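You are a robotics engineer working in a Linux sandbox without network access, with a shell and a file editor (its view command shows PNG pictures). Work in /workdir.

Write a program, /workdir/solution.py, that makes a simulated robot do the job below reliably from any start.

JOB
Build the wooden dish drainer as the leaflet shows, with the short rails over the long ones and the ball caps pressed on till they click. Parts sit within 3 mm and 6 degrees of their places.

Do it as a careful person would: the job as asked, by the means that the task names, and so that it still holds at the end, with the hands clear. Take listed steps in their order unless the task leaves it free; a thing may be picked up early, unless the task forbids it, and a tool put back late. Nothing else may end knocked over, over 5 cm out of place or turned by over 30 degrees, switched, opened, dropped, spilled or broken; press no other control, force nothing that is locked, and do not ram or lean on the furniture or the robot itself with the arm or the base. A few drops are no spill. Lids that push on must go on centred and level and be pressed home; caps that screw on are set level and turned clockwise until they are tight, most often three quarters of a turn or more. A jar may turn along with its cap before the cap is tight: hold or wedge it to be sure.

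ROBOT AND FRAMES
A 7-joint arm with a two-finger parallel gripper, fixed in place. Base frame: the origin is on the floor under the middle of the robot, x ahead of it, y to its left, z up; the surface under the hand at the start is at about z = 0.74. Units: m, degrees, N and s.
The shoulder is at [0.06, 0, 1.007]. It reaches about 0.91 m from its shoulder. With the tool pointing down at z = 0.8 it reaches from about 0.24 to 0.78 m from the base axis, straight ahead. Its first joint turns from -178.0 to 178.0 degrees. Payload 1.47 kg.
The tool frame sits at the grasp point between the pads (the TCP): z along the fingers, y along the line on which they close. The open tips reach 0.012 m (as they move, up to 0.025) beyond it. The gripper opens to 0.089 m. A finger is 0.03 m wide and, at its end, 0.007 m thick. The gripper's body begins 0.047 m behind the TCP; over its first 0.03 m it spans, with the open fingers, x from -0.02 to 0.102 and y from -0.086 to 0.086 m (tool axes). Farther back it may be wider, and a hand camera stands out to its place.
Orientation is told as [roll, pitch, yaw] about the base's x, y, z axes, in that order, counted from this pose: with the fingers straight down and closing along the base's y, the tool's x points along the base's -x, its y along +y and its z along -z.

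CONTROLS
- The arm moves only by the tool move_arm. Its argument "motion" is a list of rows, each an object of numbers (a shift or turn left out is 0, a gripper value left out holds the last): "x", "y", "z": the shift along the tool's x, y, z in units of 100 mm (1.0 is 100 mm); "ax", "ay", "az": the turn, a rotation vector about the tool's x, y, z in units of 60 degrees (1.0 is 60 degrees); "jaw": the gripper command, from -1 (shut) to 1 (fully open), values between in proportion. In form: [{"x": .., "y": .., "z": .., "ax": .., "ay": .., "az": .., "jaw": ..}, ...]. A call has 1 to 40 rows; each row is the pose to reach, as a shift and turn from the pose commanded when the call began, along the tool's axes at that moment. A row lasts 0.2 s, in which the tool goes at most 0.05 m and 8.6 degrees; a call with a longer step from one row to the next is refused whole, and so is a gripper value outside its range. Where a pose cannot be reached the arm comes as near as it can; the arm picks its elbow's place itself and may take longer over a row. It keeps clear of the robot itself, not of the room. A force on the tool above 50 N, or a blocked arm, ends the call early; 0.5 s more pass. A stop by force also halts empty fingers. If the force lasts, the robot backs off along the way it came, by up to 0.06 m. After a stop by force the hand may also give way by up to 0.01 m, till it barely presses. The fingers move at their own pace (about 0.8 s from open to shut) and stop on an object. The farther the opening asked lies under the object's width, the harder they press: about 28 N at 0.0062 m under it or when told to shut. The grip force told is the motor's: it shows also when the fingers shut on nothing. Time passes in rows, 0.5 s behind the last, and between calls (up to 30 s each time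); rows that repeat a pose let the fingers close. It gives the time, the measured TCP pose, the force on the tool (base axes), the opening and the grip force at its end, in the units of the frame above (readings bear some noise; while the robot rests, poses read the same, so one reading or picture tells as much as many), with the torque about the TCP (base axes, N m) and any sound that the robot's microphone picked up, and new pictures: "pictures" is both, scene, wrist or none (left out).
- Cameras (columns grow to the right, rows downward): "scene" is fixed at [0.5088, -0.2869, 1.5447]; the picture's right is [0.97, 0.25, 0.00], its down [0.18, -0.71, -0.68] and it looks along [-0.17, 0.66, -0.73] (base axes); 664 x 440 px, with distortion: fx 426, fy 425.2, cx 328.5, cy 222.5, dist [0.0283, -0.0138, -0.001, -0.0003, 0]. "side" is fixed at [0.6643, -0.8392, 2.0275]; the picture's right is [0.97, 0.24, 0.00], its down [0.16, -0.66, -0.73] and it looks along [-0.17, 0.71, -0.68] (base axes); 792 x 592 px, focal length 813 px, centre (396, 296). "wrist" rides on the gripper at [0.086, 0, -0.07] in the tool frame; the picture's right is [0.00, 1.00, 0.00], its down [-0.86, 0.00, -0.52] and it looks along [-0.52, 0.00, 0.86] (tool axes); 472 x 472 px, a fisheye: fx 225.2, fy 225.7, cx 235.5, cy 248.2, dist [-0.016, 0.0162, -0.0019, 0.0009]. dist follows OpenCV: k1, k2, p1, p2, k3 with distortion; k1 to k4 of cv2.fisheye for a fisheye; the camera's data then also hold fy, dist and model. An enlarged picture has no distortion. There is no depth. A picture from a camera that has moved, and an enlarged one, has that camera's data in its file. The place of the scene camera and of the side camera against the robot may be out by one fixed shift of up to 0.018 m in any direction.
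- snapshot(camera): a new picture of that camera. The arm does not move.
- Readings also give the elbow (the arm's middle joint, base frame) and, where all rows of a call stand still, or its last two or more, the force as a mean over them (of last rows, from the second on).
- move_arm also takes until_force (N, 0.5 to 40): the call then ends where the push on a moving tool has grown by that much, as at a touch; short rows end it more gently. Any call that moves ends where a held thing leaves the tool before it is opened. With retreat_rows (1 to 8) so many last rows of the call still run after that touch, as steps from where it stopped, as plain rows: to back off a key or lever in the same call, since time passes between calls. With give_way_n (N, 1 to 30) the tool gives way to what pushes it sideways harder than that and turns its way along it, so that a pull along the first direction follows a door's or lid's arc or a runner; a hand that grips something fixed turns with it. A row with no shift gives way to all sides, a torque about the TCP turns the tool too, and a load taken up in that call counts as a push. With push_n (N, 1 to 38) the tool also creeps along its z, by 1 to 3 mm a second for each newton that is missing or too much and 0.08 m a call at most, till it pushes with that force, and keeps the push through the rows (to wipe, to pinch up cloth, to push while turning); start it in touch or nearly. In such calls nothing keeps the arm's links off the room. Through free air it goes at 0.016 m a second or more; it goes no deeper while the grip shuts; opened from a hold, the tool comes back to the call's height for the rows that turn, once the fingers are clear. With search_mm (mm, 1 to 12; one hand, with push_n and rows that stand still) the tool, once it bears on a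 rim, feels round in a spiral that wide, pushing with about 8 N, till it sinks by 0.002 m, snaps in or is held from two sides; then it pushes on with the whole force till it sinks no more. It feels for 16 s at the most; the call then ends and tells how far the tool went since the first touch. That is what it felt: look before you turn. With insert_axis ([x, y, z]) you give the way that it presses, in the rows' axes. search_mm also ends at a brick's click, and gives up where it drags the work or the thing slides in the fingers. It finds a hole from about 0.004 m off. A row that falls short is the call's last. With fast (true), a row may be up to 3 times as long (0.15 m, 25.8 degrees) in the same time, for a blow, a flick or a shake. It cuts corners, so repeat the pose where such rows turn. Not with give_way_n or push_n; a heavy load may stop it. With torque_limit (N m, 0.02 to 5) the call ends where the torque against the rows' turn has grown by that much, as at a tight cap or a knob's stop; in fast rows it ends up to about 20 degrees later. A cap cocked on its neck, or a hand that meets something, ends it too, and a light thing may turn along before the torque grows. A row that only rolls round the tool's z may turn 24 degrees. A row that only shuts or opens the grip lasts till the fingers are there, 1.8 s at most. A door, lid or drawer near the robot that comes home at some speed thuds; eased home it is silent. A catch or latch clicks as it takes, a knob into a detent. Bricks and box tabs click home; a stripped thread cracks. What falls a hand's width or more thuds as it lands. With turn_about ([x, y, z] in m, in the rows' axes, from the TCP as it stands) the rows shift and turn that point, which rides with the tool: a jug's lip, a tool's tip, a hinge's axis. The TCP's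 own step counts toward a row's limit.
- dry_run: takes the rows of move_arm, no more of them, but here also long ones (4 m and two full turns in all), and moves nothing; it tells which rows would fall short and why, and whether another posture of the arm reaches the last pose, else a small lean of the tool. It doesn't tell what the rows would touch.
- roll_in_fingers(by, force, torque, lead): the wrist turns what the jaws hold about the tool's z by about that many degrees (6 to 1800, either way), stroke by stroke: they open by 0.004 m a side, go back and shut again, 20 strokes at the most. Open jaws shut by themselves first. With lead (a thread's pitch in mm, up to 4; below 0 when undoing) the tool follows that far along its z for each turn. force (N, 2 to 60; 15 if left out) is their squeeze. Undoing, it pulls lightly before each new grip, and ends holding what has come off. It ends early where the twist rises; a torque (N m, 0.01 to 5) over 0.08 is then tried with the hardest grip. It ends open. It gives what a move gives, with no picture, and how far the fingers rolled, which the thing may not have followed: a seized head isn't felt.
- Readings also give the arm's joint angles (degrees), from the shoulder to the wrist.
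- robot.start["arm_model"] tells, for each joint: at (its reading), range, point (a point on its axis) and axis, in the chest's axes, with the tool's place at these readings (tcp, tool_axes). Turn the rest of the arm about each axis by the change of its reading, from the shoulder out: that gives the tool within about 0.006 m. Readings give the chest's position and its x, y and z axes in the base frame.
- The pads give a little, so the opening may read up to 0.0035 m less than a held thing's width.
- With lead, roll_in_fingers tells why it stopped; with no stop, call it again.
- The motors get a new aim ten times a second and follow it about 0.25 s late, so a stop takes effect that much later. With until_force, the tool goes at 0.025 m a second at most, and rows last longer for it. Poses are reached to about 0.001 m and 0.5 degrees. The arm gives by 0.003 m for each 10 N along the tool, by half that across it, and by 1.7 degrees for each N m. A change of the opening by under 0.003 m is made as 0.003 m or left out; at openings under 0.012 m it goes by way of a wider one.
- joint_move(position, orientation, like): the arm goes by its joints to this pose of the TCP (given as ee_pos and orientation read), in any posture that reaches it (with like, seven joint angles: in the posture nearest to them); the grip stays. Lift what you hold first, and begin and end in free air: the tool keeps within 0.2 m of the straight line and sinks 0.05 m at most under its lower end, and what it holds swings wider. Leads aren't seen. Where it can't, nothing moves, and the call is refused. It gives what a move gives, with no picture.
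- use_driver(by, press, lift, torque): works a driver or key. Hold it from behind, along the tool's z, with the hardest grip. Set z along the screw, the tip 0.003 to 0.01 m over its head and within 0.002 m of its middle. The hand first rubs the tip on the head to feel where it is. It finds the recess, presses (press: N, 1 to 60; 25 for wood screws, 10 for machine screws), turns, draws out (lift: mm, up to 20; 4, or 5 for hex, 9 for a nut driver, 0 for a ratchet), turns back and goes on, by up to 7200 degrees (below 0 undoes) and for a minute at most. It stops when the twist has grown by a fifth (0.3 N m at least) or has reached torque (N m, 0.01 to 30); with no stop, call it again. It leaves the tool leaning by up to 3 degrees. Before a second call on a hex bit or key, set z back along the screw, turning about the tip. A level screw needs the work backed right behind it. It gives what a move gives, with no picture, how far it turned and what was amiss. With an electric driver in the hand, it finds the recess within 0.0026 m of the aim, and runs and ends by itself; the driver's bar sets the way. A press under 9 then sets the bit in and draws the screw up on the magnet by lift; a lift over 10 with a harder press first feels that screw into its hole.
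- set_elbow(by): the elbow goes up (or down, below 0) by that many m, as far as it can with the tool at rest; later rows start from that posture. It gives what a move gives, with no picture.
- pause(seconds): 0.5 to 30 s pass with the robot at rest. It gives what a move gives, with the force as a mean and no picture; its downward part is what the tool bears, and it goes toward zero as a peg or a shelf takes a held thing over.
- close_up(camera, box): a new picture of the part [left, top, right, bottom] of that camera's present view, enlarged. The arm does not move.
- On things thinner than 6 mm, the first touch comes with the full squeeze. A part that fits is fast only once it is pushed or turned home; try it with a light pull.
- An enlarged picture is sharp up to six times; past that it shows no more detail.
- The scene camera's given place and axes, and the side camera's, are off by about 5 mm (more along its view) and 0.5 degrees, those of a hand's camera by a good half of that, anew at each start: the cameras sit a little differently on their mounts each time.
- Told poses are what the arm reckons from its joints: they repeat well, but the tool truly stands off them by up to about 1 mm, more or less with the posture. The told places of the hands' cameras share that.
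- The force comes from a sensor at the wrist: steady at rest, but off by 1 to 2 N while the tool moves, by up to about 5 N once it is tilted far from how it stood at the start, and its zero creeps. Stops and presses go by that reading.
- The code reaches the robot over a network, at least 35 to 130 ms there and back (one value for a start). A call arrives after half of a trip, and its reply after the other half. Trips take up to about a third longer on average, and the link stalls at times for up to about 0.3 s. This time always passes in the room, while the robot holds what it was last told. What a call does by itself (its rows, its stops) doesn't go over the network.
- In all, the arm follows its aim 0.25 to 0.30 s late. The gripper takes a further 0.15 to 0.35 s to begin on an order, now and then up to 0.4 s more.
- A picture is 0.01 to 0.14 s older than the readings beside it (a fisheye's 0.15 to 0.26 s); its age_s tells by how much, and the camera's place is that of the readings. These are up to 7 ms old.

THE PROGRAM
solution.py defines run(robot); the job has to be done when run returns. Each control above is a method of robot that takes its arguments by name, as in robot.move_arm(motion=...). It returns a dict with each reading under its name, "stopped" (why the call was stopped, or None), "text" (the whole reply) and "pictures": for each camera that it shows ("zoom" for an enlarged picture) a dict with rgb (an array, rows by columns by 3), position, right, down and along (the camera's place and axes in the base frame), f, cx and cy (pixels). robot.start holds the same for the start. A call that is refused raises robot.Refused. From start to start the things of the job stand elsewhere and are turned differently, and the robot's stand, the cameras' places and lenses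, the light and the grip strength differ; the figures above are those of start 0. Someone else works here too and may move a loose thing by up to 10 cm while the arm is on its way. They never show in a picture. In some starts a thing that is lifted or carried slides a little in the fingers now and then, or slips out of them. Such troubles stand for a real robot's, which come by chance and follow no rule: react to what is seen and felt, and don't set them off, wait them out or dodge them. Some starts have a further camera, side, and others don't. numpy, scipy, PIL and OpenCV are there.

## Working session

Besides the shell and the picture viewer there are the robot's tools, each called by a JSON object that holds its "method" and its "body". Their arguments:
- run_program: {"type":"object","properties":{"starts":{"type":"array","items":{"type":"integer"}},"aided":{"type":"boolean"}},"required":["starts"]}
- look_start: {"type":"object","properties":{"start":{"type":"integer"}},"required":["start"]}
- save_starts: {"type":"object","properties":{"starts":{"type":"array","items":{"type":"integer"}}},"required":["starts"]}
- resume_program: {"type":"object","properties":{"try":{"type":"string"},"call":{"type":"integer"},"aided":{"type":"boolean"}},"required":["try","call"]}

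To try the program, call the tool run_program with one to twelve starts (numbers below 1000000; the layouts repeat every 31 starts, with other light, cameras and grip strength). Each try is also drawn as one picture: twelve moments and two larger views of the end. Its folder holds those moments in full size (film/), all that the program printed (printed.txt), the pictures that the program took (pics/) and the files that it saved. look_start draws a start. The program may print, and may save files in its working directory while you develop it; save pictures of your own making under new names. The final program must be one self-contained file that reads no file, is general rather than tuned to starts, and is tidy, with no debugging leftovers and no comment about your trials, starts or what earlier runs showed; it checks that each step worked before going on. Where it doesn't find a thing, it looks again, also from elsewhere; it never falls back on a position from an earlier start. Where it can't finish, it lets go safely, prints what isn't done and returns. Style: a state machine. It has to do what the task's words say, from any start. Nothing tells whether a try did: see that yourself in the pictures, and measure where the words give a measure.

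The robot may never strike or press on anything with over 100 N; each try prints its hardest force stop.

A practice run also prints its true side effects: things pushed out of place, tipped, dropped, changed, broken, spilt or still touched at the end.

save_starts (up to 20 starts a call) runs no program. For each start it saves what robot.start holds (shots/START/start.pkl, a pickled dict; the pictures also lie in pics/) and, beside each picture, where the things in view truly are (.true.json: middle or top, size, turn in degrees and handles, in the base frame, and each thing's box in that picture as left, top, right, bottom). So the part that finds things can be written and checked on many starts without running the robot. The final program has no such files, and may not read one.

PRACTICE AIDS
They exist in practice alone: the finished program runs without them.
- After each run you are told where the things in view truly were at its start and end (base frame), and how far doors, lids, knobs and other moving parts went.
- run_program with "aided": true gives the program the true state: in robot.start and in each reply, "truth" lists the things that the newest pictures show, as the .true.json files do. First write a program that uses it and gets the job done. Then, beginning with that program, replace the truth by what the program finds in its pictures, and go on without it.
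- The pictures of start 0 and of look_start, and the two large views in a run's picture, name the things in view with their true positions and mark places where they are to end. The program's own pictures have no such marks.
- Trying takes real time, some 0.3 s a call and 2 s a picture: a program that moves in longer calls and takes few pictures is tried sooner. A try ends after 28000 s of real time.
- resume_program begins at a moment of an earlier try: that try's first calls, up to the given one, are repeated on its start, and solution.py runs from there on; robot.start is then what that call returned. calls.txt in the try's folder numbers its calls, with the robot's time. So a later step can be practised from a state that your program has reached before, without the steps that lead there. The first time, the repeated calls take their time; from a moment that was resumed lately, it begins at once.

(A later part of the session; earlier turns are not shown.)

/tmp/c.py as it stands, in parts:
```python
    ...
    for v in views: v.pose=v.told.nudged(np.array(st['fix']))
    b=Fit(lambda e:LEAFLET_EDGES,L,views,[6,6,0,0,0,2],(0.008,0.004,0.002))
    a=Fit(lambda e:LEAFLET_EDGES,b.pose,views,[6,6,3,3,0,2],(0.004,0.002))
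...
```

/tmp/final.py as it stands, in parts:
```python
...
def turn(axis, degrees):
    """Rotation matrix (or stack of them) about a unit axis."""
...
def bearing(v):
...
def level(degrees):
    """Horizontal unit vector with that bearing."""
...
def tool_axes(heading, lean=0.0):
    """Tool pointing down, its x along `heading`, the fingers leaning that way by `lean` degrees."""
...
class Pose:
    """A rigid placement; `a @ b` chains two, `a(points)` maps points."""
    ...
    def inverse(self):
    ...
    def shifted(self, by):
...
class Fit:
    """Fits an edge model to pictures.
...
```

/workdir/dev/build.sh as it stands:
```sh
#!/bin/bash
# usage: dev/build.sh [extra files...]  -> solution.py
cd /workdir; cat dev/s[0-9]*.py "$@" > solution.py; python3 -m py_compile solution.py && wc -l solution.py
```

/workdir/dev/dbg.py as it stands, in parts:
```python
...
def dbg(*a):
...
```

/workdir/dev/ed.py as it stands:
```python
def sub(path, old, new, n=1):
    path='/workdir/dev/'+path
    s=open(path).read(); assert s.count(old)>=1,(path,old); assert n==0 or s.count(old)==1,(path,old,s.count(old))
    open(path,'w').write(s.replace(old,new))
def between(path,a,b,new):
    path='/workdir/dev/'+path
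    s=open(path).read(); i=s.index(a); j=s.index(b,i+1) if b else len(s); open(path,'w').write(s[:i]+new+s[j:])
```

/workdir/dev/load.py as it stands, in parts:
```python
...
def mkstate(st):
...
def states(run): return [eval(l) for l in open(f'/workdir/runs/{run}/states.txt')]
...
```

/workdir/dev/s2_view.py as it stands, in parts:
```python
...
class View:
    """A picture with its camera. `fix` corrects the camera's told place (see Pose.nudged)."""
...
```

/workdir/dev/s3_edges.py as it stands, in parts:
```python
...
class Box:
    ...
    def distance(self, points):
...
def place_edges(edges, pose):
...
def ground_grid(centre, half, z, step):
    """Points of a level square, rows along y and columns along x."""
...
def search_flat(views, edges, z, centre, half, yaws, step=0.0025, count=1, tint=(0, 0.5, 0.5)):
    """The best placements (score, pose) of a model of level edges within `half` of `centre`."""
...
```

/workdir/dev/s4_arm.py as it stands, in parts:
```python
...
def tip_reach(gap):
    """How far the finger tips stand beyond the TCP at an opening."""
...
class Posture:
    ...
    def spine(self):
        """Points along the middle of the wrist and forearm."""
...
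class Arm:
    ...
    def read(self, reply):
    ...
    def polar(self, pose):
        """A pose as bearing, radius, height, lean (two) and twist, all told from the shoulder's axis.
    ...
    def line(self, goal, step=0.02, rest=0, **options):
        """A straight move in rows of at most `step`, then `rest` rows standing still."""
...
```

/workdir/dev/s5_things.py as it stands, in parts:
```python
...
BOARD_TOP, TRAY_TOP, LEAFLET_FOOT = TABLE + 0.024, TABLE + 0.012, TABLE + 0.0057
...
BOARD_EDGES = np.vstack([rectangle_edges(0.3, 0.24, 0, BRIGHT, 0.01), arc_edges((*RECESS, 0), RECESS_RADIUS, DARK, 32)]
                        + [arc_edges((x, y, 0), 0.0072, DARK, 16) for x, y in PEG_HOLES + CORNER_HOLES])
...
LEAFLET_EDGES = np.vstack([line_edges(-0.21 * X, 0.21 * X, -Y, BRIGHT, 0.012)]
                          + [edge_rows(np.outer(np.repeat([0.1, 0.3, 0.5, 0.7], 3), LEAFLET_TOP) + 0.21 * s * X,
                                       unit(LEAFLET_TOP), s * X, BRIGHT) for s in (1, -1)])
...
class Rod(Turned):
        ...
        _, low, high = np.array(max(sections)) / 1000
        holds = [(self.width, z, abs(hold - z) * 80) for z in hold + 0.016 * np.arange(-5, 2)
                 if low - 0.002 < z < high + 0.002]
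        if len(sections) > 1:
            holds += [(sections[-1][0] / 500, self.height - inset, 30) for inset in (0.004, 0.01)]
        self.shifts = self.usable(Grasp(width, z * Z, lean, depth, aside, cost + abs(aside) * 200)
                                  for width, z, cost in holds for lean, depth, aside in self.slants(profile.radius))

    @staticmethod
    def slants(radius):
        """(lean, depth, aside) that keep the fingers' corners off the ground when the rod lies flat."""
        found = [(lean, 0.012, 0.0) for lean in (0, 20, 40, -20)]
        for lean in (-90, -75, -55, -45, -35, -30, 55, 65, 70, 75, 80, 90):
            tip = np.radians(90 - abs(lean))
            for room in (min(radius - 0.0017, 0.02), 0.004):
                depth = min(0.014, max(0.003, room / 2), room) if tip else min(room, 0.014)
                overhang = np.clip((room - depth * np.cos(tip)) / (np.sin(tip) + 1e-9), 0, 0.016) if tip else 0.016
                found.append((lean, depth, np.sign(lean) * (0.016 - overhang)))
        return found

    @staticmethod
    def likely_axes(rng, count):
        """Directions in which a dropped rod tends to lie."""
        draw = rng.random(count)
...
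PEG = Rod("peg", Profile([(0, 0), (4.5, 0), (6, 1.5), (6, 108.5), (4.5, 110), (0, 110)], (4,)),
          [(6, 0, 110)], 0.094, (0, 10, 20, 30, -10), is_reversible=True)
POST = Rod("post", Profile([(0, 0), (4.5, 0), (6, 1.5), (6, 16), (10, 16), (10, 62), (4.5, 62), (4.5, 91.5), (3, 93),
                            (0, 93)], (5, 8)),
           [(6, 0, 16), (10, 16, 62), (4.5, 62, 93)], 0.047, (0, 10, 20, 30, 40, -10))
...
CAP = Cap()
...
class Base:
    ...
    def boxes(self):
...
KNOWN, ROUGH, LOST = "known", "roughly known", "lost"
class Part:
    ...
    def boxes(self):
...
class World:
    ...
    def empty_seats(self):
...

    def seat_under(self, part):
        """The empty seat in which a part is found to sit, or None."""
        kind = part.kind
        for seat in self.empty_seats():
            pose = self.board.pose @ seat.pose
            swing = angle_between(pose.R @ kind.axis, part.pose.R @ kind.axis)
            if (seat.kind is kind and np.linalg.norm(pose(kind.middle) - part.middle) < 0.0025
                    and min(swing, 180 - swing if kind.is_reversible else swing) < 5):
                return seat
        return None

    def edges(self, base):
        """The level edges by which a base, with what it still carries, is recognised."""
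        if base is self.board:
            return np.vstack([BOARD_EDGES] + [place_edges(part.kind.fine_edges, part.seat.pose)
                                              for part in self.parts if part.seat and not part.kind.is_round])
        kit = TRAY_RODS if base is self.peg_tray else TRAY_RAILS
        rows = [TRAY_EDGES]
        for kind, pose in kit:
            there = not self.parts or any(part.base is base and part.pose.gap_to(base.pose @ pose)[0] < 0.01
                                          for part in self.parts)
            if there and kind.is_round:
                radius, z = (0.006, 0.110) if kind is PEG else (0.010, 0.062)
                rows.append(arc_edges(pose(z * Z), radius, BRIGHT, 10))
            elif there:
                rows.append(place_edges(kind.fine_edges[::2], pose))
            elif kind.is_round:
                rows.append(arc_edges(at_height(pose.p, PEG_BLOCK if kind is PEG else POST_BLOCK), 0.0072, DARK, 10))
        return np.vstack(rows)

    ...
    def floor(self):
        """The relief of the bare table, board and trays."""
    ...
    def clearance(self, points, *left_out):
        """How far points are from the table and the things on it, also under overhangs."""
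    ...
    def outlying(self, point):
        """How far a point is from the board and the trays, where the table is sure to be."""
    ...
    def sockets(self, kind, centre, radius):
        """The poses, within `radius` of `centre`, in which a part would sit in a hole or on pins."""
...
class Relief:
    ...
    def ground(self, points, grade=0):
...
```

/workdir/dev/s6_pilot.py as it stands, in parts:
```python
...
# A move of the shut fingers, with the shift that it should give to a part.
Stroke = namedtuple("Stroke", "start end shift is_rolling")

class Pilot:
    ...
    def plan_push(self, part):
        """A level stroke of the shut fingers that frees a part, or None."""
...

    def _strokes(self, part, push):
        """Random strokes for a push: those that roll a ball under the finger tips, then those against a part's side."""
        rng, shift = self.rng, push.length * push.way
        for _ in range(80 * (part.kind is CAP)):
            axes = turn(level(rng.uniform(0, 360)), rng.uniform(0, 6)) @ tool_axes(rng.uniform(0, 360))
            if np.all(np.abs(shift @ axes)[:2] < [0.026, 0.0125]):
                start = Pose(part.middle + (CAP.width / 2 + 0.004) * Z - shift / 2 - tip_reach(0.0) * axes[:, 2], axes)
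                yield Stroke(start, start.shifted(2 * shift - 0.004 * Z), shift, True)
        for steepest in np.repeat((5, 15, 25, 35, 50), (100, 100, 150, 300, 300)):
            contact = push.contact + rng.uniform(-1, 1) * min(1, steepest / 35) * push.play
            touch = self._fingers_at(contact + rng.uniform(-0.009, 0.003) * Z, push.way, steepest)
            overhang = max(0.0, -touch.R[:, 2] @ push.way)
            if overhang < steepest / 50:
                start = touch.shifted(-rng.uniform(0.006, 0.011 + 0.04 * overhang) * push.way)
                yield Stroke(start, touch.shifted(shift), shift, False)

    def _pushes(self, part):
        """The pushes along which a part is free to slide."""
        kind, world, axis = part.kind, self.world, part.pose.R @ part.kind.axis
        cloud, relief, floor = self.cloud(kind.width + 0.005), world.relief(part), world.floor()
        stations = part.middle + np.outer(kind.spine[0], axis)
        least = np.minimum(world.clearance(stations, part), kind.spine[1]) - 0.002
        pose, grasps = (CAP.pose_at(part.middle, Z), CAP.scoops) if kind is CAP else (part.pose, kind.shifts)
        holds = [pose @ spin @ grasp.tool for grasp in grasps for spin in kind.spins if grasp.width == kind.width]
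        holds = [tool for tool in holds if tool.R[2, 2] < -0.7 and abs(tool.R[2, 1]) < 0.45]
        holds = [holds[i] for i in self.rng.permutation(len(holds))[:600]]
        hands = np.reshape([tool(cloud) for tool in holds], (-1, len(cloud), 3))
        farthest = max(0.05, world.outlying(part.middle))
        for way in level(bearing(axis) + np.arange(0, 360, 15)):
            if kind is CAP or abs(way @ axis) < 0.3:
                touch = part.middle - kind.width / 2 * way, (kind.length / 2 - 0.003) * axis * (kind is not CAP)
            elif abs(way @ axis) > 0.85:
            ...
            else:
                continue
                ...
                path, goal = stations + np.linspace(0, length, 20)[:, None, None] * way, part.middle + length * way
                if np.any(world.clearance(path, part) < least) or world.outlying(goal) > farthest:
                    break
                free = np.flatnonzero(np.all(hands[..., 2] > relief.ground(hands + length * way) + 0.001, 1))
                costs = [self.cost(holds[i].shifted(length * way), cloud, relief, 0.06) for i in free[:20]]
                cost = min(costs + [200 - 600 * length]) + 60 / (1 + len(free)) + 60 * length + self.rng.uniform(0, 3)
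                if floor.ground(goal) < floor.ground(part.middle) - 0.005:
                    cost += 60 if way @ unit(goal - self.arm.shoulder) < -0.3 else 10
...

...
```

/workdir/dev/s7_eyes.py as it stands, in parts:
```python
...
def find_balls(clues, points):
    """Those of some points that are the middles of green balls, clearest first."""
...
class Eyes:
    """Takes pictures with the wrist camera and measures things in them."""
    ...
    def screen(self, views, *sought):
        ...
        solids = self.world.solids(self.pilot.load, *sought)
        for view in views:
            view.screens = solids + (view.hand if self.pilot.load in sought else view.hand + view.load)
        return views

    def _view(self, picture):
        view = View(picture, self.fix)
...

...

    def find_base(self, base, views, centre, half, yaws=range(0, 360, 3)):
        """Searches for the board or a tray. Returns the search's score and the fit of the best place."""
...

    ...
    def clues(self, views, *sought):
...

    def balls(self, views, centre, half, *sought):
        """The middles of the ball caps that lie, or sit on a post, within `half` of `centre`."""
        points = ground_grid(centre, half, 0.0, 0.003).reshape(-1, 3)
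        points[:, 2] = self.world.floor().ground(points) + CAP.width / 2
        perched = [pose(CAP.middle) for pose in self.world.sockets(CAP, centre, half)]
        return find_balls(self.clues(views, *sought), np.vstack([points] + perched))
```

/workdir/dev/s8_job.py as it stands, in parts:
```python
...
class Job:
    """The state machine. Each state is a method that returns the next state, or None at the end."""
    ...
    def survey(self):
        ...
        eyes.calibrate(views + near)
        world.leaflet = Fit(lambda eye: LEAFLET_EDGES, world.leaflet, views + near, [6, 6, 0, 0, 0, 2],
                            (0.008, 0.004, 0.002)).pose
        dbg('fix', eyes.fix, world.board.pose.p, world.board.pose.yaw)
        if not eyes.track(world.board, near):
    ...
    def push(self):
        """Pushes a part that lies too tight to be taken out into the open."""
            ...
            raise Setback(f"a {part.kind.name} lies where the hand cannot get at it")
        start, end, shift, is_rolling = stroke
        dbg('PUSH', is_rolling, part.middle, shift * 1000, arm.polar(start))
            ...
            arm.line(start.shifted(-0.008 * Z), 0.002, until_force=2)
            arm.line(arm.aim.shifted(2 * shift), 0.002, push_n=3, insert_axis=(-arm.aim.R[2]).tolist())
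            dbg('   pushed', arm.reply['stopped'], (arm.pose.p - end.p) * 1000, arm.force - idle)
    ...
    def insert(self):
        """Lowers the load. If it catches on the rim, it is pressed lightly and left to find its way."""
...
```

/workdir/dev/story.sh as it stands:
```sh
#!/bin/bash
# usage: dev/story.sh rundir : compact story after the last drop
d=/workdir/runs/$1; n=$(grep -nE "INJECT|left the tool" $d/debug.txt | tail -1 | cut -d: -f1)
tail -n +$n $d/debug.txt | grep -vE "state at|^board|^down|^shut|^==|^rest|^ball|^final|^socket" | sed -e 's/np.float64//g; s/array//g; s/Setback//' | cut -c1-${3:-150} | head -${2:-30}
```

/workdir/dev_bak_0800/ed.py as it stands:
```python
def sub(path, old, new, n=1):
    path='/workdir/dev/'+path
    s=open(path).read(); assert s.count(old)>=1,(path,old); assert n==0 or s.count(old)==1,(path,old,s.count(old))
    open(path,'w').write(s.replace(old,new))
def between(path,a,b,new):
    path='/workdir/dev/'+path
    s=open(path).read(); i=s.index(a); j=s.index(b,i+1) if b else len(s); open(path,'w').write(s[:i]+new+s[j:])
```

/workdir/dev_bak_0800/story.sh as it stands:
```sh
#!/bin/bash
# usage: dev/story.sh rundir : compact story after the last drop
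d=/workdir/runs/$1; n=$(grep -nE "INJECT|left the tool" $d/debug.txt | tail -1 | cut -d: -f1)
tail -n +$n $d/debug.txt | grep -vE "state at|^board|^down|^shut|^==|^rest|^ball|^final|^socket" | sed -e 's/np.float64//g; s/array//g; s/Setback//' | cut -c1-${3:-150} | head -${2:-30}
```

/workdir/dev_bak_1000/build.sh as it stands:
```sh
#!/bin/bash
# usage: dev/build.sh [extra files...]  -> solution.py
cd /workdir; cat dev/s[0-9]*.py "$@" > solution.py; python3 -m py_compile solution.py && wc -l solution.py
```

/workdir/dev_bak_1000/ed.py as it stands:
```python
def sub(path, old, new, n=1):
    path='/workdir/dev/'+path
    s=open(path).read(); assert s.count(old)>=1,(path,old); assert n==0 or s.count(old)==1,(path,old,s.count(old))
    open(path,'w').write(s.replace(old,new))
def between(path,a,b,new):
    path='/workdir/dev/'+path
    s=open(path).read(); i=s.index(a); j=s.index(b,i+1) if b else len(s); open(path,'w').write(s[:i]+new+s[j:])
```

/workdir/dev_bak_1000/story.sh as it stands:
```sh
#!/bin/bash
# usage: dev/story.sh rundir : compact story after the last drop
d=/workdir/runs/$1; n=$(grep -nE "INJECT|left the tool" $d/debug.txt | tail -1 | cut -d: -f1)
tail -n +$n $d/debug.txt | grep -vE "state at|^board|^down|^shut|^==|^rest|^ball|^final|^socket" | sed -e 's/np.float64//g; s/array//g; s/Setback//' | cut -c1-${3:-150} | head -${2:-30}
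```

View /tmp/m.png

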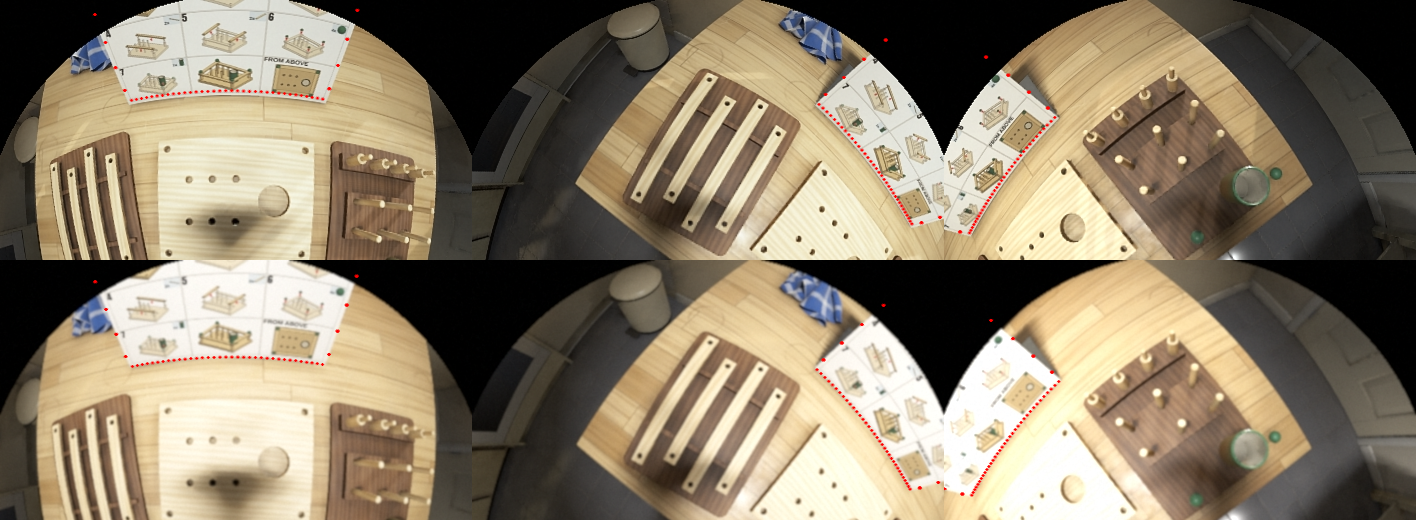

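```bash
cd /workdir && cat > /tmp/e.py <<'E'
import sys; sys.path.insert(0,'dev')
from ed import *
sub('s8_job.py','''        world.leaflet = Fit(lambda eye: LEAFLET_EDGES, world.leaflet, views + near, [6, 6, 0, 0, 0, 2],
                            (0.008, 0.004, 0.002)).pose
''','''        world.leaflet = eyes.fit_leaflet(views + near)
''')
sub('s7_eyes.py','''    def find_base(self''','''    def fit_leaflet(self, views):
        """Just where the leaflet stands. The fit starts at several depths, as a printed line can pass for its foot."""
        fits = [Fit(lambda eye: LEAFLET_EDGES, self.world.leaflet @ Pose(depth * Y), views, [6, 6, 0, 0, 0, 2],
                    (0.008, 0.004, 0.002)) for depth in (-0.012, -0.006, 0.0, 0.006)]
        dbg('leaflet', [(fit.support, round(float(fit.change[1]), 1)) for fit in fits])
        return max(fits, key=lambda fit: fit.support).pose

    def find_base(self''')
E
python3 /tmp/e.py; sed -i 's/    b=Fit(lambda e:LEAFLET_EDGES,L,views,\[6,6,0,0,0,2\],(0.008,0.004,0.002))/    b=max((Fit(lambda e:LEAFLET_EDGES,L@Pose(dy*Y),views,[6,6,0,0,0,2],(0.008,0.004,0.002)) for dy in (-.012,-.006,0,.006)),key=lambda f:f.support)/' /tmp/c.py; python3 /tmp/c.py | awk '{print}' | cut -c1-120 | sort -k10 | awk '{ if ($0 ~ /040_/) print }'; sed -n '/def survey/,/def choose/p' dev/s8_job.py | sed -n 5,22p
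```

```text
/040_start45 0.64 [ 2.8  6.2  0.   0.   0.  -0.5] 0.88 262 | [-0.2  0.2 -0.6 -0.4  0.   0. ] 0.9
/040_start46 0.51 [ 1.   4.8  0.   0.   0.  -0.5] 0.98 249 | [ 0.  -0.2  0.3  0.1  0.  -0. ] 1.0
/040_start49 0.45 [ 3.3  9.4  0.   0.   0.  -1.2] 1.0 251 | [ 0.  -0.2  0.3 -0.1  0.   0. ] 1.0
/040_start44 0.61 [2.1 2.4 0.  0.  0.  0. ] 1.0 274 | [-0.   0.2 -0.4  0.1  0.   0. ] 1.0
/040_start51 0.47 [-3.5  6.1  0.   0.   0.  -0.6] 0.76 200 | [ 0.1 -0.7  1.2 -1.7  0.   0.1] 0.8
/040_start47 0.55 [-1.1  9.6  0.   0.   0.  -0.9] 0.93 267 | [-0.1  0.1 -0.2 -0.2  0.  -0. ] 0.93
        heading = bearing(middle - self.arm.shoulder)
        views = []
        for side in (0, 38, -38):
            self.pilot.travel(self.arm.overlook(heading + side + 9 * np.sin(2 * self.setbacks)))
            views.append(eyes.wide())
        world.leaflet = search_flat(views, LEAFLET_EDGES, LEAFLET_FOOT, middle + 0.22 * level(heading), 0.25,
                                    heading + np.arange(-150, -29, 3), 0.005, tint=(0, 0, 1))[0][1]
        near = []
        for twist, lean in ((-80, 0), (80, 0), (0, 14)):
            self.pilot.travel(eyes.aimed_at(middle, twist, lean, 0.27))
            near += eyes.look(0.01, world.board.pose([(x, y, 0) for x, y in CORNER_HOLES]))
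        eyes.calibrate(views + near)
        world.leaflet = eyes.fit_leaflet(views + near)
        dbg('fix', eyes.fix, world.board.pose.p, world.board.pose.yaw)
        if not eyes.track(world.board, near):
            raise Setback("the board has moved")
        for tray in (world.peg_tray, world.rail_tray):
            score, fit = eyes.find_base(tray, views, middle, 0.5)
```

```bash
cd /workdir && sed -n '/^def slope_map/,/^def search_flat/p' dev/s3_edges.py && cat > /tmp/e.py <<'E'
import sys; sys.path.insert(0,'dev')
from ed import *
sub('s8_job.py','''        world.leaflet = search_flat(views, LEAFLET_EDGES, LEAFLET_FOOT, middle + 0.22 * level(heading), 0.25,
                                    heading + np.arange(-150, -29, 3), 0.005, tint=(0, 0, 1))[0][1]
''','''        world.leaflet = eyes.find_leaflet(views, heading)
''')
sub('s8_job.py','''eyes.fit_leaflet(views + near)''','''eyes.find_leaflet(views + near[::2], heading)''')
between('s7_eyes.py','''    def fit_leaflet''','''    def find_base''','''    def find_leaflet(self, views, heading):
        """Where the leaflet stands behind the board. Several depths are tried, as a printed line looks like its foot."""
        rough = search_flat(self.unscreen(views), LEAFLET_EDGES, LEAFLET_FOOT, self.world.board.pose.p + 0.22 * level(heading),
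                            0.25, heading + np.arange(-150, -29, 3), 0.005, tint=(0, 0, 1))[0][1]
        fits = [Fit(lambda eye: LEAFLET_EDGES, rough @ Pose(depth * Y), views, [6, 6, 0, 0, 0, 2], (0.008, 0.004, 0.002))
                for depth in (-0.012, -0.006, 0.0, 0.006)]
        dbg('leaflet', [(fit.support, fit.pose.p.round(4)) for fit in fits])
        return max(fits, key=lambda fit: fit.support).pose

''')
sub('s7_eyes.py','''        for view in views:
            view.screens = view.hand + view.load
        score, pose = search_flat(views, edges''','''        score, pose = search_flat(self.unscreen(views), edges''')
sub('s7_eyes.py','''    def _view(self, picture):''','''    @staticmethod
    def unscreen(views):
        """Makes views forget what stands on the table."""
        for view in views:
            view.screens = view.hand + view.load
        return views

    def _view(self, picture):''')
between('s7_eyes.py','''    def find_leaflet''','''    def find_base''','''    def find_leaflet(self, views):
        """Where the leaflet stands behind the board. Several depths are tried: a printed line looks like its foot."""
        middle = self.world.board.pose.p
        heading = bearing(middle - self.arm.shoulder)
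        rough = search_flat(self.unscreen(views), LEAFLET_EDGES, LEAFLET_FOOT, middle + 0.22 * level(heading), 0.25,
                            heading + np.arange(-150, -29, 3), 0.005, tint=(0, 0, 1))[0][1]
        fits = [Fit(lambda eye: LEAFLET_EDGES, rough @ Pose(depth * Y), views, [6, 6, 0, 0, 0, 2],
                    (0.008, 0.004, 0.002)) for depth in (-0.012, -0.006, 0.0, 0.006)]
        dbg('leaflet', [(fit.support, fit.pose.p.round(4)) for fit in fits])
        return max(fits, key=lambda fit: fit.support).pose

''')
sub('s8_job.py','''eyes.find_leaflet(views, heading)''','''eyes.find_leaflet(views)''')
sub('s8_job.py','''eyes.find_leaflet(views + near[::2], heading)''','''eyes.find_leaflet(views)''')
# caps on rails
between('s7_eyes.py','''    def balls(self''',None,'''    def balls(self, views, centre, half, *sought):
        """The middles of the ball caps within `half` of `centre`: on the ground, on a fitted rail or on a pin."""
        points = ground_grid(centre, half, 0.0, 0.003).reshape(-1, 3)
        points[:, 2] = self.world.floor().ground(points) + CAP.width / 2
        perched = [pose(CAP.middle) for pose in self.world.sockets(CAP, centre, half)]
        for rail in self.world.fitted_rails():
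            top = rail.pose(ground_grid(np.zeros(3), rail.kind.length / 2, rail.kind.height, 0.003).reshape(-1, 3))
            top = top[(rail.boxes()[0].distance(top) < 0.001) & np.all(np.abs(top - centre)[:, :2] < half, 1)]
            perched.append(top + CAP.width / 2 * Z)
        return find_balls(self.clues(views, *sought), np.vstack([points] + perched))
''')
sub('s5_things.py','''    def seat_under(self''','''    def fitted_rails(self):
        return [part for part in self.parts if part.seat and not part.kind.is_round]

    def seat_under(self''')
sub('s5_things.py','''            return np.vstack([BOARD_EDGES] + [place_edges(part.kind.fine_edges, part.seat.pose)
                                              for part in self.parts if part.seat and not part.kind.is_round])''','''            rails = [place_edges(rail.kind.fine_edges, rail.seat.pose) for rail in self.fitted_rails()]
            return np.vstack([BOARD_EDGES] + rails)''')
E
python3 /tmp/e.py; sed -n '/^def ground_grid/,/^def /p' dev/s3_edges.py dev/s2_view.py | head; cat > /tmp/f.py <<'E'
exec(open('/workdir/dev/load.py').read())
import json,glob,pickle
def loadpic(path):
    j=json.load(open(path+'.json')); j['rgb']=cv2.imread(path+'.png')[...,::-1]; return j
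r='040_start46'; st=states(r)[-1]; p,w=mkstate(st)
e=Eyes.__new__(Eyes); e.world=w; e.pilot=p; e.arm=p.arm; e.rng=p.rng
fs=sorted(glob.glob(f'/workdir/runs/{r}/pics/*_wrist.png'))
part=[q for q in w.parts if q.status==LOST][0]
dbg=print
for k in (-9,-6,-3):
    views=[View(loadpic(f[:-4]),np.array(st['fix'])) for f in fs[k:][:3]]
    for v in views: v.hand=v.load=[]
    print(k,e.balls(views,np.array([.2955,.4371,.772]),.4,part))
E
python3 /tmp/f.py
```

```text
def slope_map(views, grid, tint):
    """Direction of the brightness slope over a level grid, its strength saturating at 1 in each view."""
    total, weight = 0, 0
    for view in views:
        grey = np.log(view.sample(grid) @ tint + 12)
        grey[view.hidden(grid)] = np.nan
        slope = np.nan_to_num(np.dstack(np.gradient(grey)[::-1])).astype(np.float32)
        slope = cv2.GaussianBlur(slope, (0, 0), 0.7)
        trust = (np.isfinite(grey) / view.pixel_size(grid) ** 2)[..., None]
        total = total + trust * slope / (np.linalg.norm(slope, axis=-1, keepdims=True) + 0.04)
        weight = weight + trust
    return cv2.GaussianBlur((total / (weight + 1e-9)).astype(np.float32), (0, 0), 0.6)


def search_flat(views, edges, z, centre, half, yaws, step=0.0025, count=1, tint=(0, 0.5, 0.5)):
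def ground_grid(centre, half, z, step):
    """Points of a level square, rows along y and columns along x."""
    ticks = np.arange(-half, half + step / 2, step)
    x, y = np.meshgrid(centre[0] + ticks, centre[1] + ticks)
    return np.stack([x, y, np.full_like(x, z)], -1)


def slope_map(views, grid, tint):
ball [0.28377334 0.40832328 0.833     ] 0.5453470447315619
-9 [array([0.28377334, 0.40832328, 0.833     ])]
ball [0.28377334 0.40832328 0.833     ] 0.8773780529315656
-6 [array([0.28377334, 0.40832328, 0.833     ])]
-3 []
```

```bash
cd /workdir && cat >> dev/load.py <<'E'
import pickle as _p
_LF=_p.load(open('/workdir/dev/leaflets.pkl','rb'))
def mk(run,call):
    p,w=mkstate([s for s in states(run) if s['call']==call][-1])
    if run in _LF: w.leaflet=Pose(*_LF[run])
    elif w.leaflet.p[2]<.741: w.leaflet=w.leaflet@Pose((0,-.004,.0057))
    return p,w
E
cat > /tmp/b.py <<'E'
exec(open('/workdir/dev/load.py').read())
import time
def show(run,c,kind,drop=lambda q:False):
    p,w=mk(run,c)
    part=[q for q in w.parts if q.kind is kind and q.tilt>50 and not q.seat][0]
    w.parts=[q for q in w.parts if q is part or not drop(q)]
    t=time.time()
    plan=p.plan(part,w.board.pose@[s for s in w.empty_seats() if s.kind is kind][0].pose)
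    st=p.plan_push(part) if plan.hold is None else None
    print(run,c,part.middle.round(3),round(plan.cost,1),plan.hold and p.arm.polar(plan.hold).round(2),plan.width,plan.opening,st and st.shift.round(3),round(time.time()-t,1))
for c in (278,294): show('040_start47',c,POST)
S=states('040_start44'); print([s['call'] for s in S][10:20])
for c in (221,239,255):
    if c not in [s['call'] for s in S]: continue
    show('040_start44',c,PEG)
    show('040_start44',c,PEG,lambda q:q.kind is POST)
E
python3 /tmp/b.py
```

```text
040_start47 278 [0.645 0.092 0.75 ] inf None None None [ 0.005 -0.03   0.   ] 1.4
040_start47 294 [0.638 0.123 0.75 ] inf None None None None 1.7
[192, 205, 221, 239, 255, 257, 266, 268, 277, 284]
040_start44 221 [ 0.561 -0.314  0.758] inf None None None [-0.003  0.03   0.   ] 5.1
040_start44 221 [ 0.561 -0.314  0.758] inf None None None [-0.008  0.07   0.   ] 2.4
040_start44 239 [ 0.563 -0.358  0.758] inf None None None [0.   0.11 0.  ] 4.4
040_start44 239 [ 0.563 -0.358  0.758] inf None None None [-0.    -0.045  0.   ] 2.0
040_start44 255 [ 0.562 -0.249  0.758] inf None None None None 6.7
040_start44 255 [ 0.562 -0.249  0.758] inf None None None None 6.3
```

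```bash
cd /workdir && cat > /tmp/e.py <<'E'
import sys; sys.path.insert(0,'dev')
from ed import *
sub('s6_pilot.py','''                if np.any(world.clearance(path, part) < least) or world.outlying(goal) > farthest:
                    break
''','''                graze = max(0.0, np.max(least - world.clearance(path, part)))
                if graze > 0.012 or world.outlying(goal) > farthest:
                    break
''')
sub('s6_pilot.py','''                if floor.ground(goal) < floor''','''                cost += (graze > 0) * 30 + 8000 * graze
                if floor.ground(goal) < floor''')
sub('s6_pilot.py','''"""The pushes along which a part is free to slide."""''','''"""The pushes along which a part is free to slide, or merely grazes something."""''')
E
python3 /tmp/e.py; python3 /tmp/b.py; for r in $(grep -l "cannot get at it" runs/0*/debug.txt | cut -d/ -f2); do echo $r $(grep -m1 -B12 "cannot get at it" runs/$r/debug.txt | grep "state at call" | tail -1) $(grep -m1 "cannot get at it" runs/$r/debug.txt | cut -c17-32) $(tail -1 runs/$r/printed.txt | cut -c1-20); done
```

```text
040_start47 278 [0.645 0.092 0.75 ] inf None None None [ 0.008 -0.044  0.   ] 1.4
040_start47 294 [0.638 0.123 0.75 ] inf None None None [-0.008  0.009  0.   ] 5.3
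[192, 205, 221, 239, 255, 257, 266, 268, 277, 284]
040_start44 221 [ 0.561 -0.314  0.758] inf None None None [ 0.005 -0.045  0.   ] 11.4
040_start44 221 [ 0.561 -0.314  0.758] inf None None None [-0.016 -0.109  0.   ] 4.0
040_start44 239 [ 0.563 -0.358  0.758] inf None None None [0.   0.17 0.  ] 18.2
040_start44 239 [ 0.563 -0.358  0.758] inf None None None [-0.   -0.03  0.  ] 5.5
040_start44 255 [ 0.562 -0.249  0.758] inf None None None [-0.004 -0.011  0.   ] 41.2
040_start44 255 [ 0.562 -0.249  0.758] inf None None None [-0.004 -0.011  0.   ] 35.7
022_start35 state at call 375 seated 14 'a ball cap lies Not done: 4 x ball c
023_start35 state at call 378 seated 14 'a ball cap lies Not done: 3 x ball c
034_start160 state at call 562 seated 14 'a ball cap lies Not done: 4 x ball c
034_start162 state at call 613 seated 14 'a ball cap lies Not done: 4 x ball c
040_start44 state at call 255 seated 4 'a peg lies wher Not done: 2 x peg, 4
040_start47 state at call 294 seated 6 'a post lies whe Not done: 4 x post,
040_start49 state at call 324 seated 7 'a post lies whe Not done: 3 x post,
040_start51 state at call 677 seated 14 'a ball cap lies Not done: 4 x ball c
```

```bash
cd /workdir && cat > /tmp/e.py <<'E'
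import sys; sys.path.insert(0,'dev')
from ed import *
between('s6_pilot.py','''    def _strokes(self''','''        for steepest in np.repeat''','''    def _strokes(self, part, push):
        """Random strokes for a push: those that drag or roll a part under the finger tips, then those at its side."""
        kind, rng, shift = part.kind, self.rng, push.length * push.way
        axis = part.pose.R @ kind.axis * (kind is not CAP)
        roll = (shift - (shift @ axis) * axis) * [1, 1, 0] * kind.is_round
        top = part.middle + (np.max(kind.spine[1]) + 0.004) * Z
        for _ in range(80):
            axes = turn(level(rng.uniform(0, 360)), rng.uniform(0, 6)) @ tool_axes(rng.uniform(0, 360))
            if np.all(np.abs(roll @ axes)[:2] < [0.026, 0.0125]):
                start = Pose(top - roll / 2 - tip_reach(0.0) * axes[:, 2], axes)
                yield Stroke(start, start.shifted(shift + roll - 0.004 * Z), shift, True)
''')
sub('s6_pilot.py','''"start end shift is_rolling"''','''"start end shift is_on_top"''')
sub('s8_job.py','''is_rolling''','''is_on_top''',0)
sub('s8_job.py','''arm.line(arm.aim.shifted(2 * shift), 0.002, push_n=3''','''arm.line(arm.aim.shifted((end.p - start.p) * [1, 1, 0]), 0.003, push_n=3''')
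E
python3 /tmp/e.py; sed -i 's/st and st.shift.round(3)/st and (st.shift.round(3),st.is_on_top,p.arm.polar(st.start).round(2))/' /tmp/b.py; python3 /tmp/b.py
```

```text
040_start47 278 [0.645 0.092 0.75 ] inf None None None (array([ 0.005, -0.03 ,  0.   ]), True, array([  9.35,   0.59,   0.79,  -0.74,   0.42, 132.66])) 1.5
040_start47 294 [0.638 0.123 0.75 ] inf None None None (array([-0.002, -0.03 ,  0.   ]), True, array([ 12.6 ,   0.58,   0.79,  -1.11,  -5.34, -62.77])) 1.6
[192, 205, 221, 239, 255, 257, 266, 268, 277, 284]
040_start44 221 [ 0.561 -0.314  0.758] inf None None None (array([ 0.005, -0.045,  0.   ]), False, array([ -26.24,    0.56,    0.78,   -2.38,    1.7 , -147.22])) 13.6
040_start44 221 [ 0.561 -0.314  0.758] inf None None None (array([-0.016, -0.109,  0.   ]), True, array([-31.99,   0.59,   0.79,  -1.29,   0.7 , -66.86])) 4.6
040_start44 239 [ 0.563 -0.358  0.758] inf None None None (array([-0.005, -0.019,  0.   ]), True, array([-35.61,   0.62,   0.79,   5.2 ,  -1.04,  17.86])) 6.2
040_start44 239 [ 0.563 -0.358  0.758] inf None None None (array([-0.   , -0.045,  0.   ]), True, array([-35.54,   0.61,   0.79,  -1.45,   3.14, -38.13])) 3.9
040_start44 255 [ 0.562 -0.249  0.758] inf None None None (array([0.002, 0.02 , 0.   ]), True, array([-2.6460e+01,  5.6000e-01,  7.9000e-01,  2.2100e+00, -1.4000e-01,
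       -1.4874e+02])) 5.4
040_start44 255 [ 0.562 -0.249  0.758] inf None None None (array([0.002, 0.03 , 0.   ]), True, array([-26.36,   0.56,   0.79,   0.11,   0.13, -93.9 ])) 4.7
```

```bash
cd /workdir && cat dev/resume.py; grep -n "state at call" runs/040_start46/debug.txt | tail -27 | head -4
```

```text
#!/usr/bin/env python3
# usage: dev/resume.py run_dir:call [run_dir:call ...] -> writes dev/r_state.py (state chosen by nearest board/tool pose)
import sys
S=[]
for a in sys.argv[1:]:
    d,c=a.split(':'); sts=[eval(l) for l in open(f'/workdir/runs/{d}/states.txt')]; st=[s for s in sts if s['call']==int(c)][-1]; S.append(st)
open('/workdir/dev/r_state.py','w').write(f'''
_STATES={S!r}
_init=Job.__init__
def _resumed(self,robot):
    r=robot.move_arm(motion=[dict(x=0.0)],pictures='wrist'); r['arm_model']={{'point':[0,[.06,0,0]]}}; robot.start=r; _CALL[0]=0
    _init(self,robot); self.arm.set_gap(self.arm.gap)
    b=[t for t in r['truth'] if 'board' in t['name']]
    st=min(_STATES,key=lambda s:np.linalg.norm(np.array(s['bases'][0][0][:2])-b[0]['centre'][:2])) if b else _STATES[0]
    restore(self,st); _CALL[0]=st['call']+1; self.find_board=self.choose
Job.__init__=_resumed
''')
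573:   state at call 681 seated 13
593:   state at call 702 seated 14
603:   state at call 712 seated 14
617:   state at call 725 seated 14
```

```bash
cd /workdir && python3 - <<'E'
s=open('dev/resume.py').read()
s=s.replace("; S.append(st)\n","; S.append(st)\n    import pickle; LF=pickle.load(open('/workdir/dev/leaflets.pkl','rb'))\n    if d in LF: st['leaflet']=(LF[d][0].tolist(),LF[d][1].tolist())\n")
open('dev/resume.py','w').write(s)
E
cat > dev/stop1.py <<'E'

# ---- development only: stop once one more part is seated
_choose2=Job.choose
def _stop_choose(self):
    n=sum(p.seat is not None for p in self.world.parts)
    if not hasattr(self,'_n0'): self._n0=n
    if n>self._n0 and not (self.part and self.part.kind is CAP and self.part.seat and not self.part.is_pressed): dbg('STOP: seated one more'); return self.withdraw
    return _choose2(self)
_stop_choose.__name__='choose'; Job.choose=_stop_choose
E
python3 dev/resume.py 040_start44:255 040_start47:294 040_start46:725 && dev/build.sh dev/dbg.py dev/r_state.py dev/stop1.py
```

```text
2397 solution.py
```

{"method": "resume_program", "body": {"try": "040_start44", "call": 255, "aided": true}}

```text
start 44: the program ran to its end; ended at 717 s after 81 calls; force stops 0; side effects: none; picture: runs/041_start44/film.png
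truly, at the start (base frame, m): drilled drainer board middle [0.51, 0.0, 0.752], turned -90.0 degrees; plate peg middle [0.46, -0.245, 0.807], turned -90.0 degrees; plate peg middle [0.46, -0.315, 0.807], turned -90.0 degrees; plate peg middle [0.46, -0.385, 0.807], turned -90.0 degrees; plate peg middle [0.52, -0.245, 0.807], turned -90.0 degrees; plate peg middle [0.52, -0.315, 0.807], turned -90.0 degrees; plate peg middle [0.52, -0.385, 0.807], turned -90.0 degrees; corner post middle [0.6, -0.228, 0.8], turned -90.0 degrees; corner post middle [0.6, -0.286, 0.8], turned -90.0 degrees; corner post middle [0.6, -0.344, 0.8], turned -90.0 degrees; corner post middle [0.6, -0.402, 0.8], turned -90.0 degrees; long rail middle [0.475, 0.406, 0.767], turned 8.0 degrees; short rail middle [0.483, 0.351, 0.767], turned 8.0 degrees; long rail middle [0.491, 0.295, 0.767], turned 8.0 degrees; short rail middle [0.499, 0.24, 0.767], turned 8.0 degrees; cutlery pot middle [0.37, -0.375, 0.807], turned -90.0 degrees
truly, at the end (base frame, m): drilled drainer board middle [0.51, 0.0, 0.752], turned -90.0 degrees; plate peg middle [0.55, 0.044, 0.801], turned 0.0 degrees; plate peg middle [0.47, 0.088, 0.801], turned 64.0 degrees; plate peg middle [0.46, -0.385, 0.807], turned -90.0 degrees; plate peg middle [0.55, 0.088, 0.801], turned -45.0 degrees; plate peg middle [0.55, 0.0, 0.801], turned 83.0 degrees; plate peg middle [0.47, 0.044, 0.801], turned -108.0 degrees; corner post middle [0.6, -0.228, 0.8], turned -90.0 degrees; corner post middle [0.6, -0.286, 0.8], turned -90.0 degrees; corner post middle [0.6, -0.344, 0.8], turned -90.0 degrees; corner post middle [0.6, -0.402, 0.8], turned -90.0 degrees; long rail middle [0.475, 0.406, 0.767], turned 8.0 degrees; short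 rail middle [0.483, 0.351, 0.767], turned 8.0 degrees; long rail middle [0.491, 0.295, 0.767], turned 8.0 degrees; short rail middle [0.499, 0.24, 0.767], turned 8.0 degrees; cutlery pot middle [0.37, -0.375, 0.807], turned -90.0 degrees
Not done: 1 x peg, 4 x post, 2 x long rail, 2 x short rail, 4 x ball cap, 1 x cutlery pot still to be fitted ().
```

{"method": "resume_program", "body": {"try": "040_start47", "call": 294, "aided": true}}

```text
start 47: the program ran to its end; ended at 784 s after 100 calls; force stops 0; side effects: none; picture: runs/042_start47/film.png
truly, at the start (base frame, m): drilled drainer board middle [0.488, 0.05, 0.752], turned -92.0 degrees; plate peg middle [0.41, -0.195, 0.807], turned -90.0 degrees; plate peg middle [0.41, -0.265, 0.807], turned -90.0 degrees; plate peg middle [0.41, -0.335, 0.807], turned -90.0 degrees; plate peg middle [0.47, -0.195, 0.807], turned -90.0 degrees; plate peg middle [0.47, -0.265, 0.807], turned -90.0 degrees; plate peg middle [0.47, -0.335, 0.807], turned -90.0 degrees; corner post middle [0.55, -0.178, 0.8], turned -90.0 degrees; corner post middle [0.55, -0.236, 0.8], turned -90.0 degrees; corner post middle [0.55, -0.294, 0.8], turned -90.0 degrees; corner post middle [0.55, -0.352, 0.8], turned -90.0 degrees; long rail middle [0.465, 0.49, 0.767], turned 2.0 degrees; short rail middle [0.467, 0.434, 0.767], turned 2.0 degrees; long rail middle [0.468, 0.378, 0.767], turned 2.0 degrees; short rail middle [0.47, 0.322, 0.767], turned 2.0 degrees; cutlery pot middle [0.347, -0.276, 0.807], turned 13.0 degrees
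truly, at the end (base frame, m): drilled drainer board middle [0.487, 0.05, 0.752], turned -92.0 degrees; plate peg middle [0.529, 0.094, 0.801], turned -174.0 degrees; plate peg middle [0.45, 0.139, 0.801], turned -91.0 degrees; plate peg middle [0.448, 0.051, 0.801], turned 13.0 degrees; plate peg middle [0.53, 0.137, 0.801], turned -47.0 degrees; plate peg middle [0.527, 0.049, 0.801], turned -129.0 degrees; plate peg middle [0.449, 0.096, 0.801], turned -2.0 degrees; corner post middle [0.593, 0.179, 0.794], turned -66.0 degrees; corner post middle [0.55, -0.236, 0.8], turned -90.0 degrees; corner post middle [0.55, -0.294, 0.8], turned -90.0 degrees; corner post middle [0.55, -0.352, 0.8], turned -90.0 degrees; long rail middle [0.465, 0.49, 0.767], turned 2.0 degrees; short rail middle [0.467, 0.434, 0.767], turned 2.0 degrees; long rail middle [0.468, 0.378, 0.767], turned 2.0 degrees; short rail middle [0.47, 0.322, 0.767], turned 2.0 degrees; cutlery pot middle [0.347, -0.276, 0.807], turned 13.0 degrees
Not done: 3 x post, 2 x long rail, 2 x short rail, 4 x ball cap, 1 x cutlery pot still to be fitted ().
```

```bash
cd /workdir && for r in 041_start44 042_start47; do grep -E "PUSH|pushed|SETBACK|^study|^shift|^hold|STOP|cpu|^rest|^down" runs/$r/debug.txt | cut -c1-150; echo; done
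```

```text
PUSH True [ 0.5619 -0.2491  0.7579] [ 1.66 19.93  0.  ] [ -26.46    0.56    0.79    2.21   -0.14 -148.74]
   pushed None [ 0.2114 -1.1713  0.0684] [-0.43 -2.25  4.02]
study peg [ 0.5443 -0.2866  0.7576] [ 1.11 -0.11 -0.64  0.11 -1.57  0.  ] 378 0.7714
shift 85.8843 [-19.11   0.55   0.78 -35.55 -12.73 -95.29] 0.03
down None [ 0.2839  0.3352 -0.4552] [-1.  -1.2  1.4]
rest stopped in row 9: th [ 0.4292 -0.0926 -0.889 ] [-1.3 -1.7  1.9]
study peg [ 0.623  -0.0505  0.7699] [-1.7   0.11  0.03 -0.15 -0.17  0.  ] 329 0.5692
shift 11.6759 [ -6.14   0.56   0.8  -25.16  24.31  45.98] 0.03
down None [ 0.1074 -0.3454 -0.0867] [-1.8 -1.2  1.4]
rest stopped in row 9: th [ 0.1768 -0.1724  0.2033] [ 1.9  0.9 -0.1]
study peg [ 0.5791 -0.0304  0.7638] [-0.03  0.4   1.75 -0.02 -0.18  0.  ] 451 0.6517
hold -15.3029 [ -3.34   0.52   0.87   0.    -0.   -11.66] 0.03
down None [ 0.1153 -0.382  -0.1804] [-0.4 -0.4 -0.7]
STOP: seated one more
cpu 35.5769 calls 336

PUSH True [0.6383 0.1231 0.7499] [ -2.17 -29.92   0.  ] [ 12.58   0.58   0.79  -1.11  -5.34 -62.76]
   pushed None [0.683  0.2263 0.351 ] [1.14 1.12 3.17]
study post [0.6163 0.0574 0.7502] [-0.04 -0.49 -0.4   1.21  0.33  0.  ] 356 0.5511
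PUSH True [0.6422 0.096  0.7499] [ -3.03 -44.9    0.  ] [  9.96   0.58   0.79   3.8   -0.18 111.67]
   pushed None [ 0.1015  0.2215 -0.6961] [0.59 1.48 2.72]
study post [0.6206 0.027  0.7501] [-0.38 -0.55  0.2  -1.14  0.02  0.  ] 412 0.63
shift 135.6305 [  6.87   0.58   0.77  -9.51 -11.6   51.84] 0.025
down None [ 0.2241 -0.1691 -0.3598] [ 0.2 -0.9  0. ]
rest stopped in row 9: th [ 0.2972 -0.4993 -0.1909] [ 0.5 -0.5  0.5]
study post [ 0.5092 -0.0255  0.7742] [-1.65 -0.27 -0.37 -0.8  -0.88  0.  ] 397 0.5979
shift 9.7139 [ -4.98   0.5    0.79   3.96  14.81 -14.97] 0.038
down None [ 0.1578  0.0907 -0.277 ] [ 0.6 -0.5  0. ]
rest stopped in row 9: th [0.1523 0.4772 0.006 ] [-0.2 -0.7  1.8]
study post [ 0.4409 -0.2983  0.7675] [-0.52  0.5   2.37 -0.13 -1.16  0.  ] 486 0.5941
hold -15.9422 [-38.06   0.48   0.83   0.    -0.    -6.94] 0.038
down None [ 0.2964 -0.0038 -0.1508] [ 0.6 -0.5  0. ]
STOP: seated one more
cpu 47.6003 calls 394
```

```bash
cd /workdir; cat > /tmp/b.py <<'E'
exec(open('/workdir/dev/load.py').read())
import time
for run,c in (('022_start35',375),('023_start35',378),('034_start160',562),('034_start162',613),('040_start51',677)):
    p,w=mk(run,c)
    B=w.board.pose.inverse()
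    part=min([q for q in w.parts if q.kind is CAP and not q.seat],key=lambda q:np.linalg.norm(B(q.middle)))
    t=time.time()
    plan=p.plan(part,w.board.pose@w.empty_seats()[0].pose)
    st=p.plan_push(part) if plan.hold is None else None
    print(run,c,(B(part.middle)*1000).round(),round(part.tilt),'shoulder',B(p.arm.shoulder).round(2),round(plan.cost,1),st and ((B.R@st.shift*1000).round(),st.is_on_top,p.arm.polar(st.start).round(2)),round(time.time()-t,1))
E
python3 /tmp/b.py; for r in 034_start160 034_start162 040_start51; do dev/story.sh $r 12 130 | grep -E "INJECT|PUSH|pushed|^study|SETBACK"; done
```

```text
022_start35 375 [ 86. -17.  -5.] 84 shoulder [ 0.06 -0.38  0.24] inf (array([-20.,   2.,   0.]), True, array([ -0.7 ,   0.37,   0.8 ,  -3.4 ,  -1.51, -88.08])) 6.8
023_start35 378 [ 83. -18.  -4.] 24 shoulder [ 0.06 -0.38  0.24] inf None 18.5
034_start160 562 [-31.  94.  12.] 12 shoulder [ 0.1  -0.57  0.24] inf None 33.0
034_start162 613 [-106.  -30.   13.] 105 shoulder [ 0.04 -0.58  0.24] inf None 27.6
040_start51 677 [-30.  99.  12.] 27 shoulder [ 0.08 -0.57  0.24] inf None 33.3
INJECT ball cap 14 20 30 call 539
SETBACK ('injected drop') 
study ball cap [0.4747 0.5407 0.7639] [ 0.19  0.15 -0.13 -9.16 -0.94  0.  ] 171 0.5029
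SETBACK ('a ball cap lies where the hand cannot get at it') 
study ball cap [0.4843 0.5411 0.7753] [-0.02  0.06 -0.2  -1.43  0.64  0.  ] 169 0.4643
SETBACK ('a ball cap lies where the hand cannot get at it') 
INJECT ball cap 14 19 27 call 592
SETBACK ('injected drop') 
study ball cap [0.3716 0.4653 0.7808] [-0.32  0.02  0.02 -0.1  -0.77  0.  ] 201 0.3911
SETBACK ('a ball cap lies where the hand cannot get at it') 
study ball cap [0.3718 0.4656 0.7789] [ 0.04 -0.2  -0.03  0.4   0.87  0.  ] 274 0.5547
SETBACK ('a ball cap lies where the hand cannot get at it') 
INJECT ball cap 14 20 25 call 657
SETBACK ('injected drop') 
study ball cap [0.4699 0.5487 0.765 ] [ 0.38 -0.26 -0.47  9.39 -0.27  0.  ] 140 0.5691
SETBACK ('a ball cap lies where the hand cannot get at it') 
study ball cap [0.4717 0.5538 0.7796] [-0.27 -0.09  0.04  0.39 -0.24  0.  ] 169 0.5
SETBACK ('a ball cap lies where the hand cannot get at it') 
```

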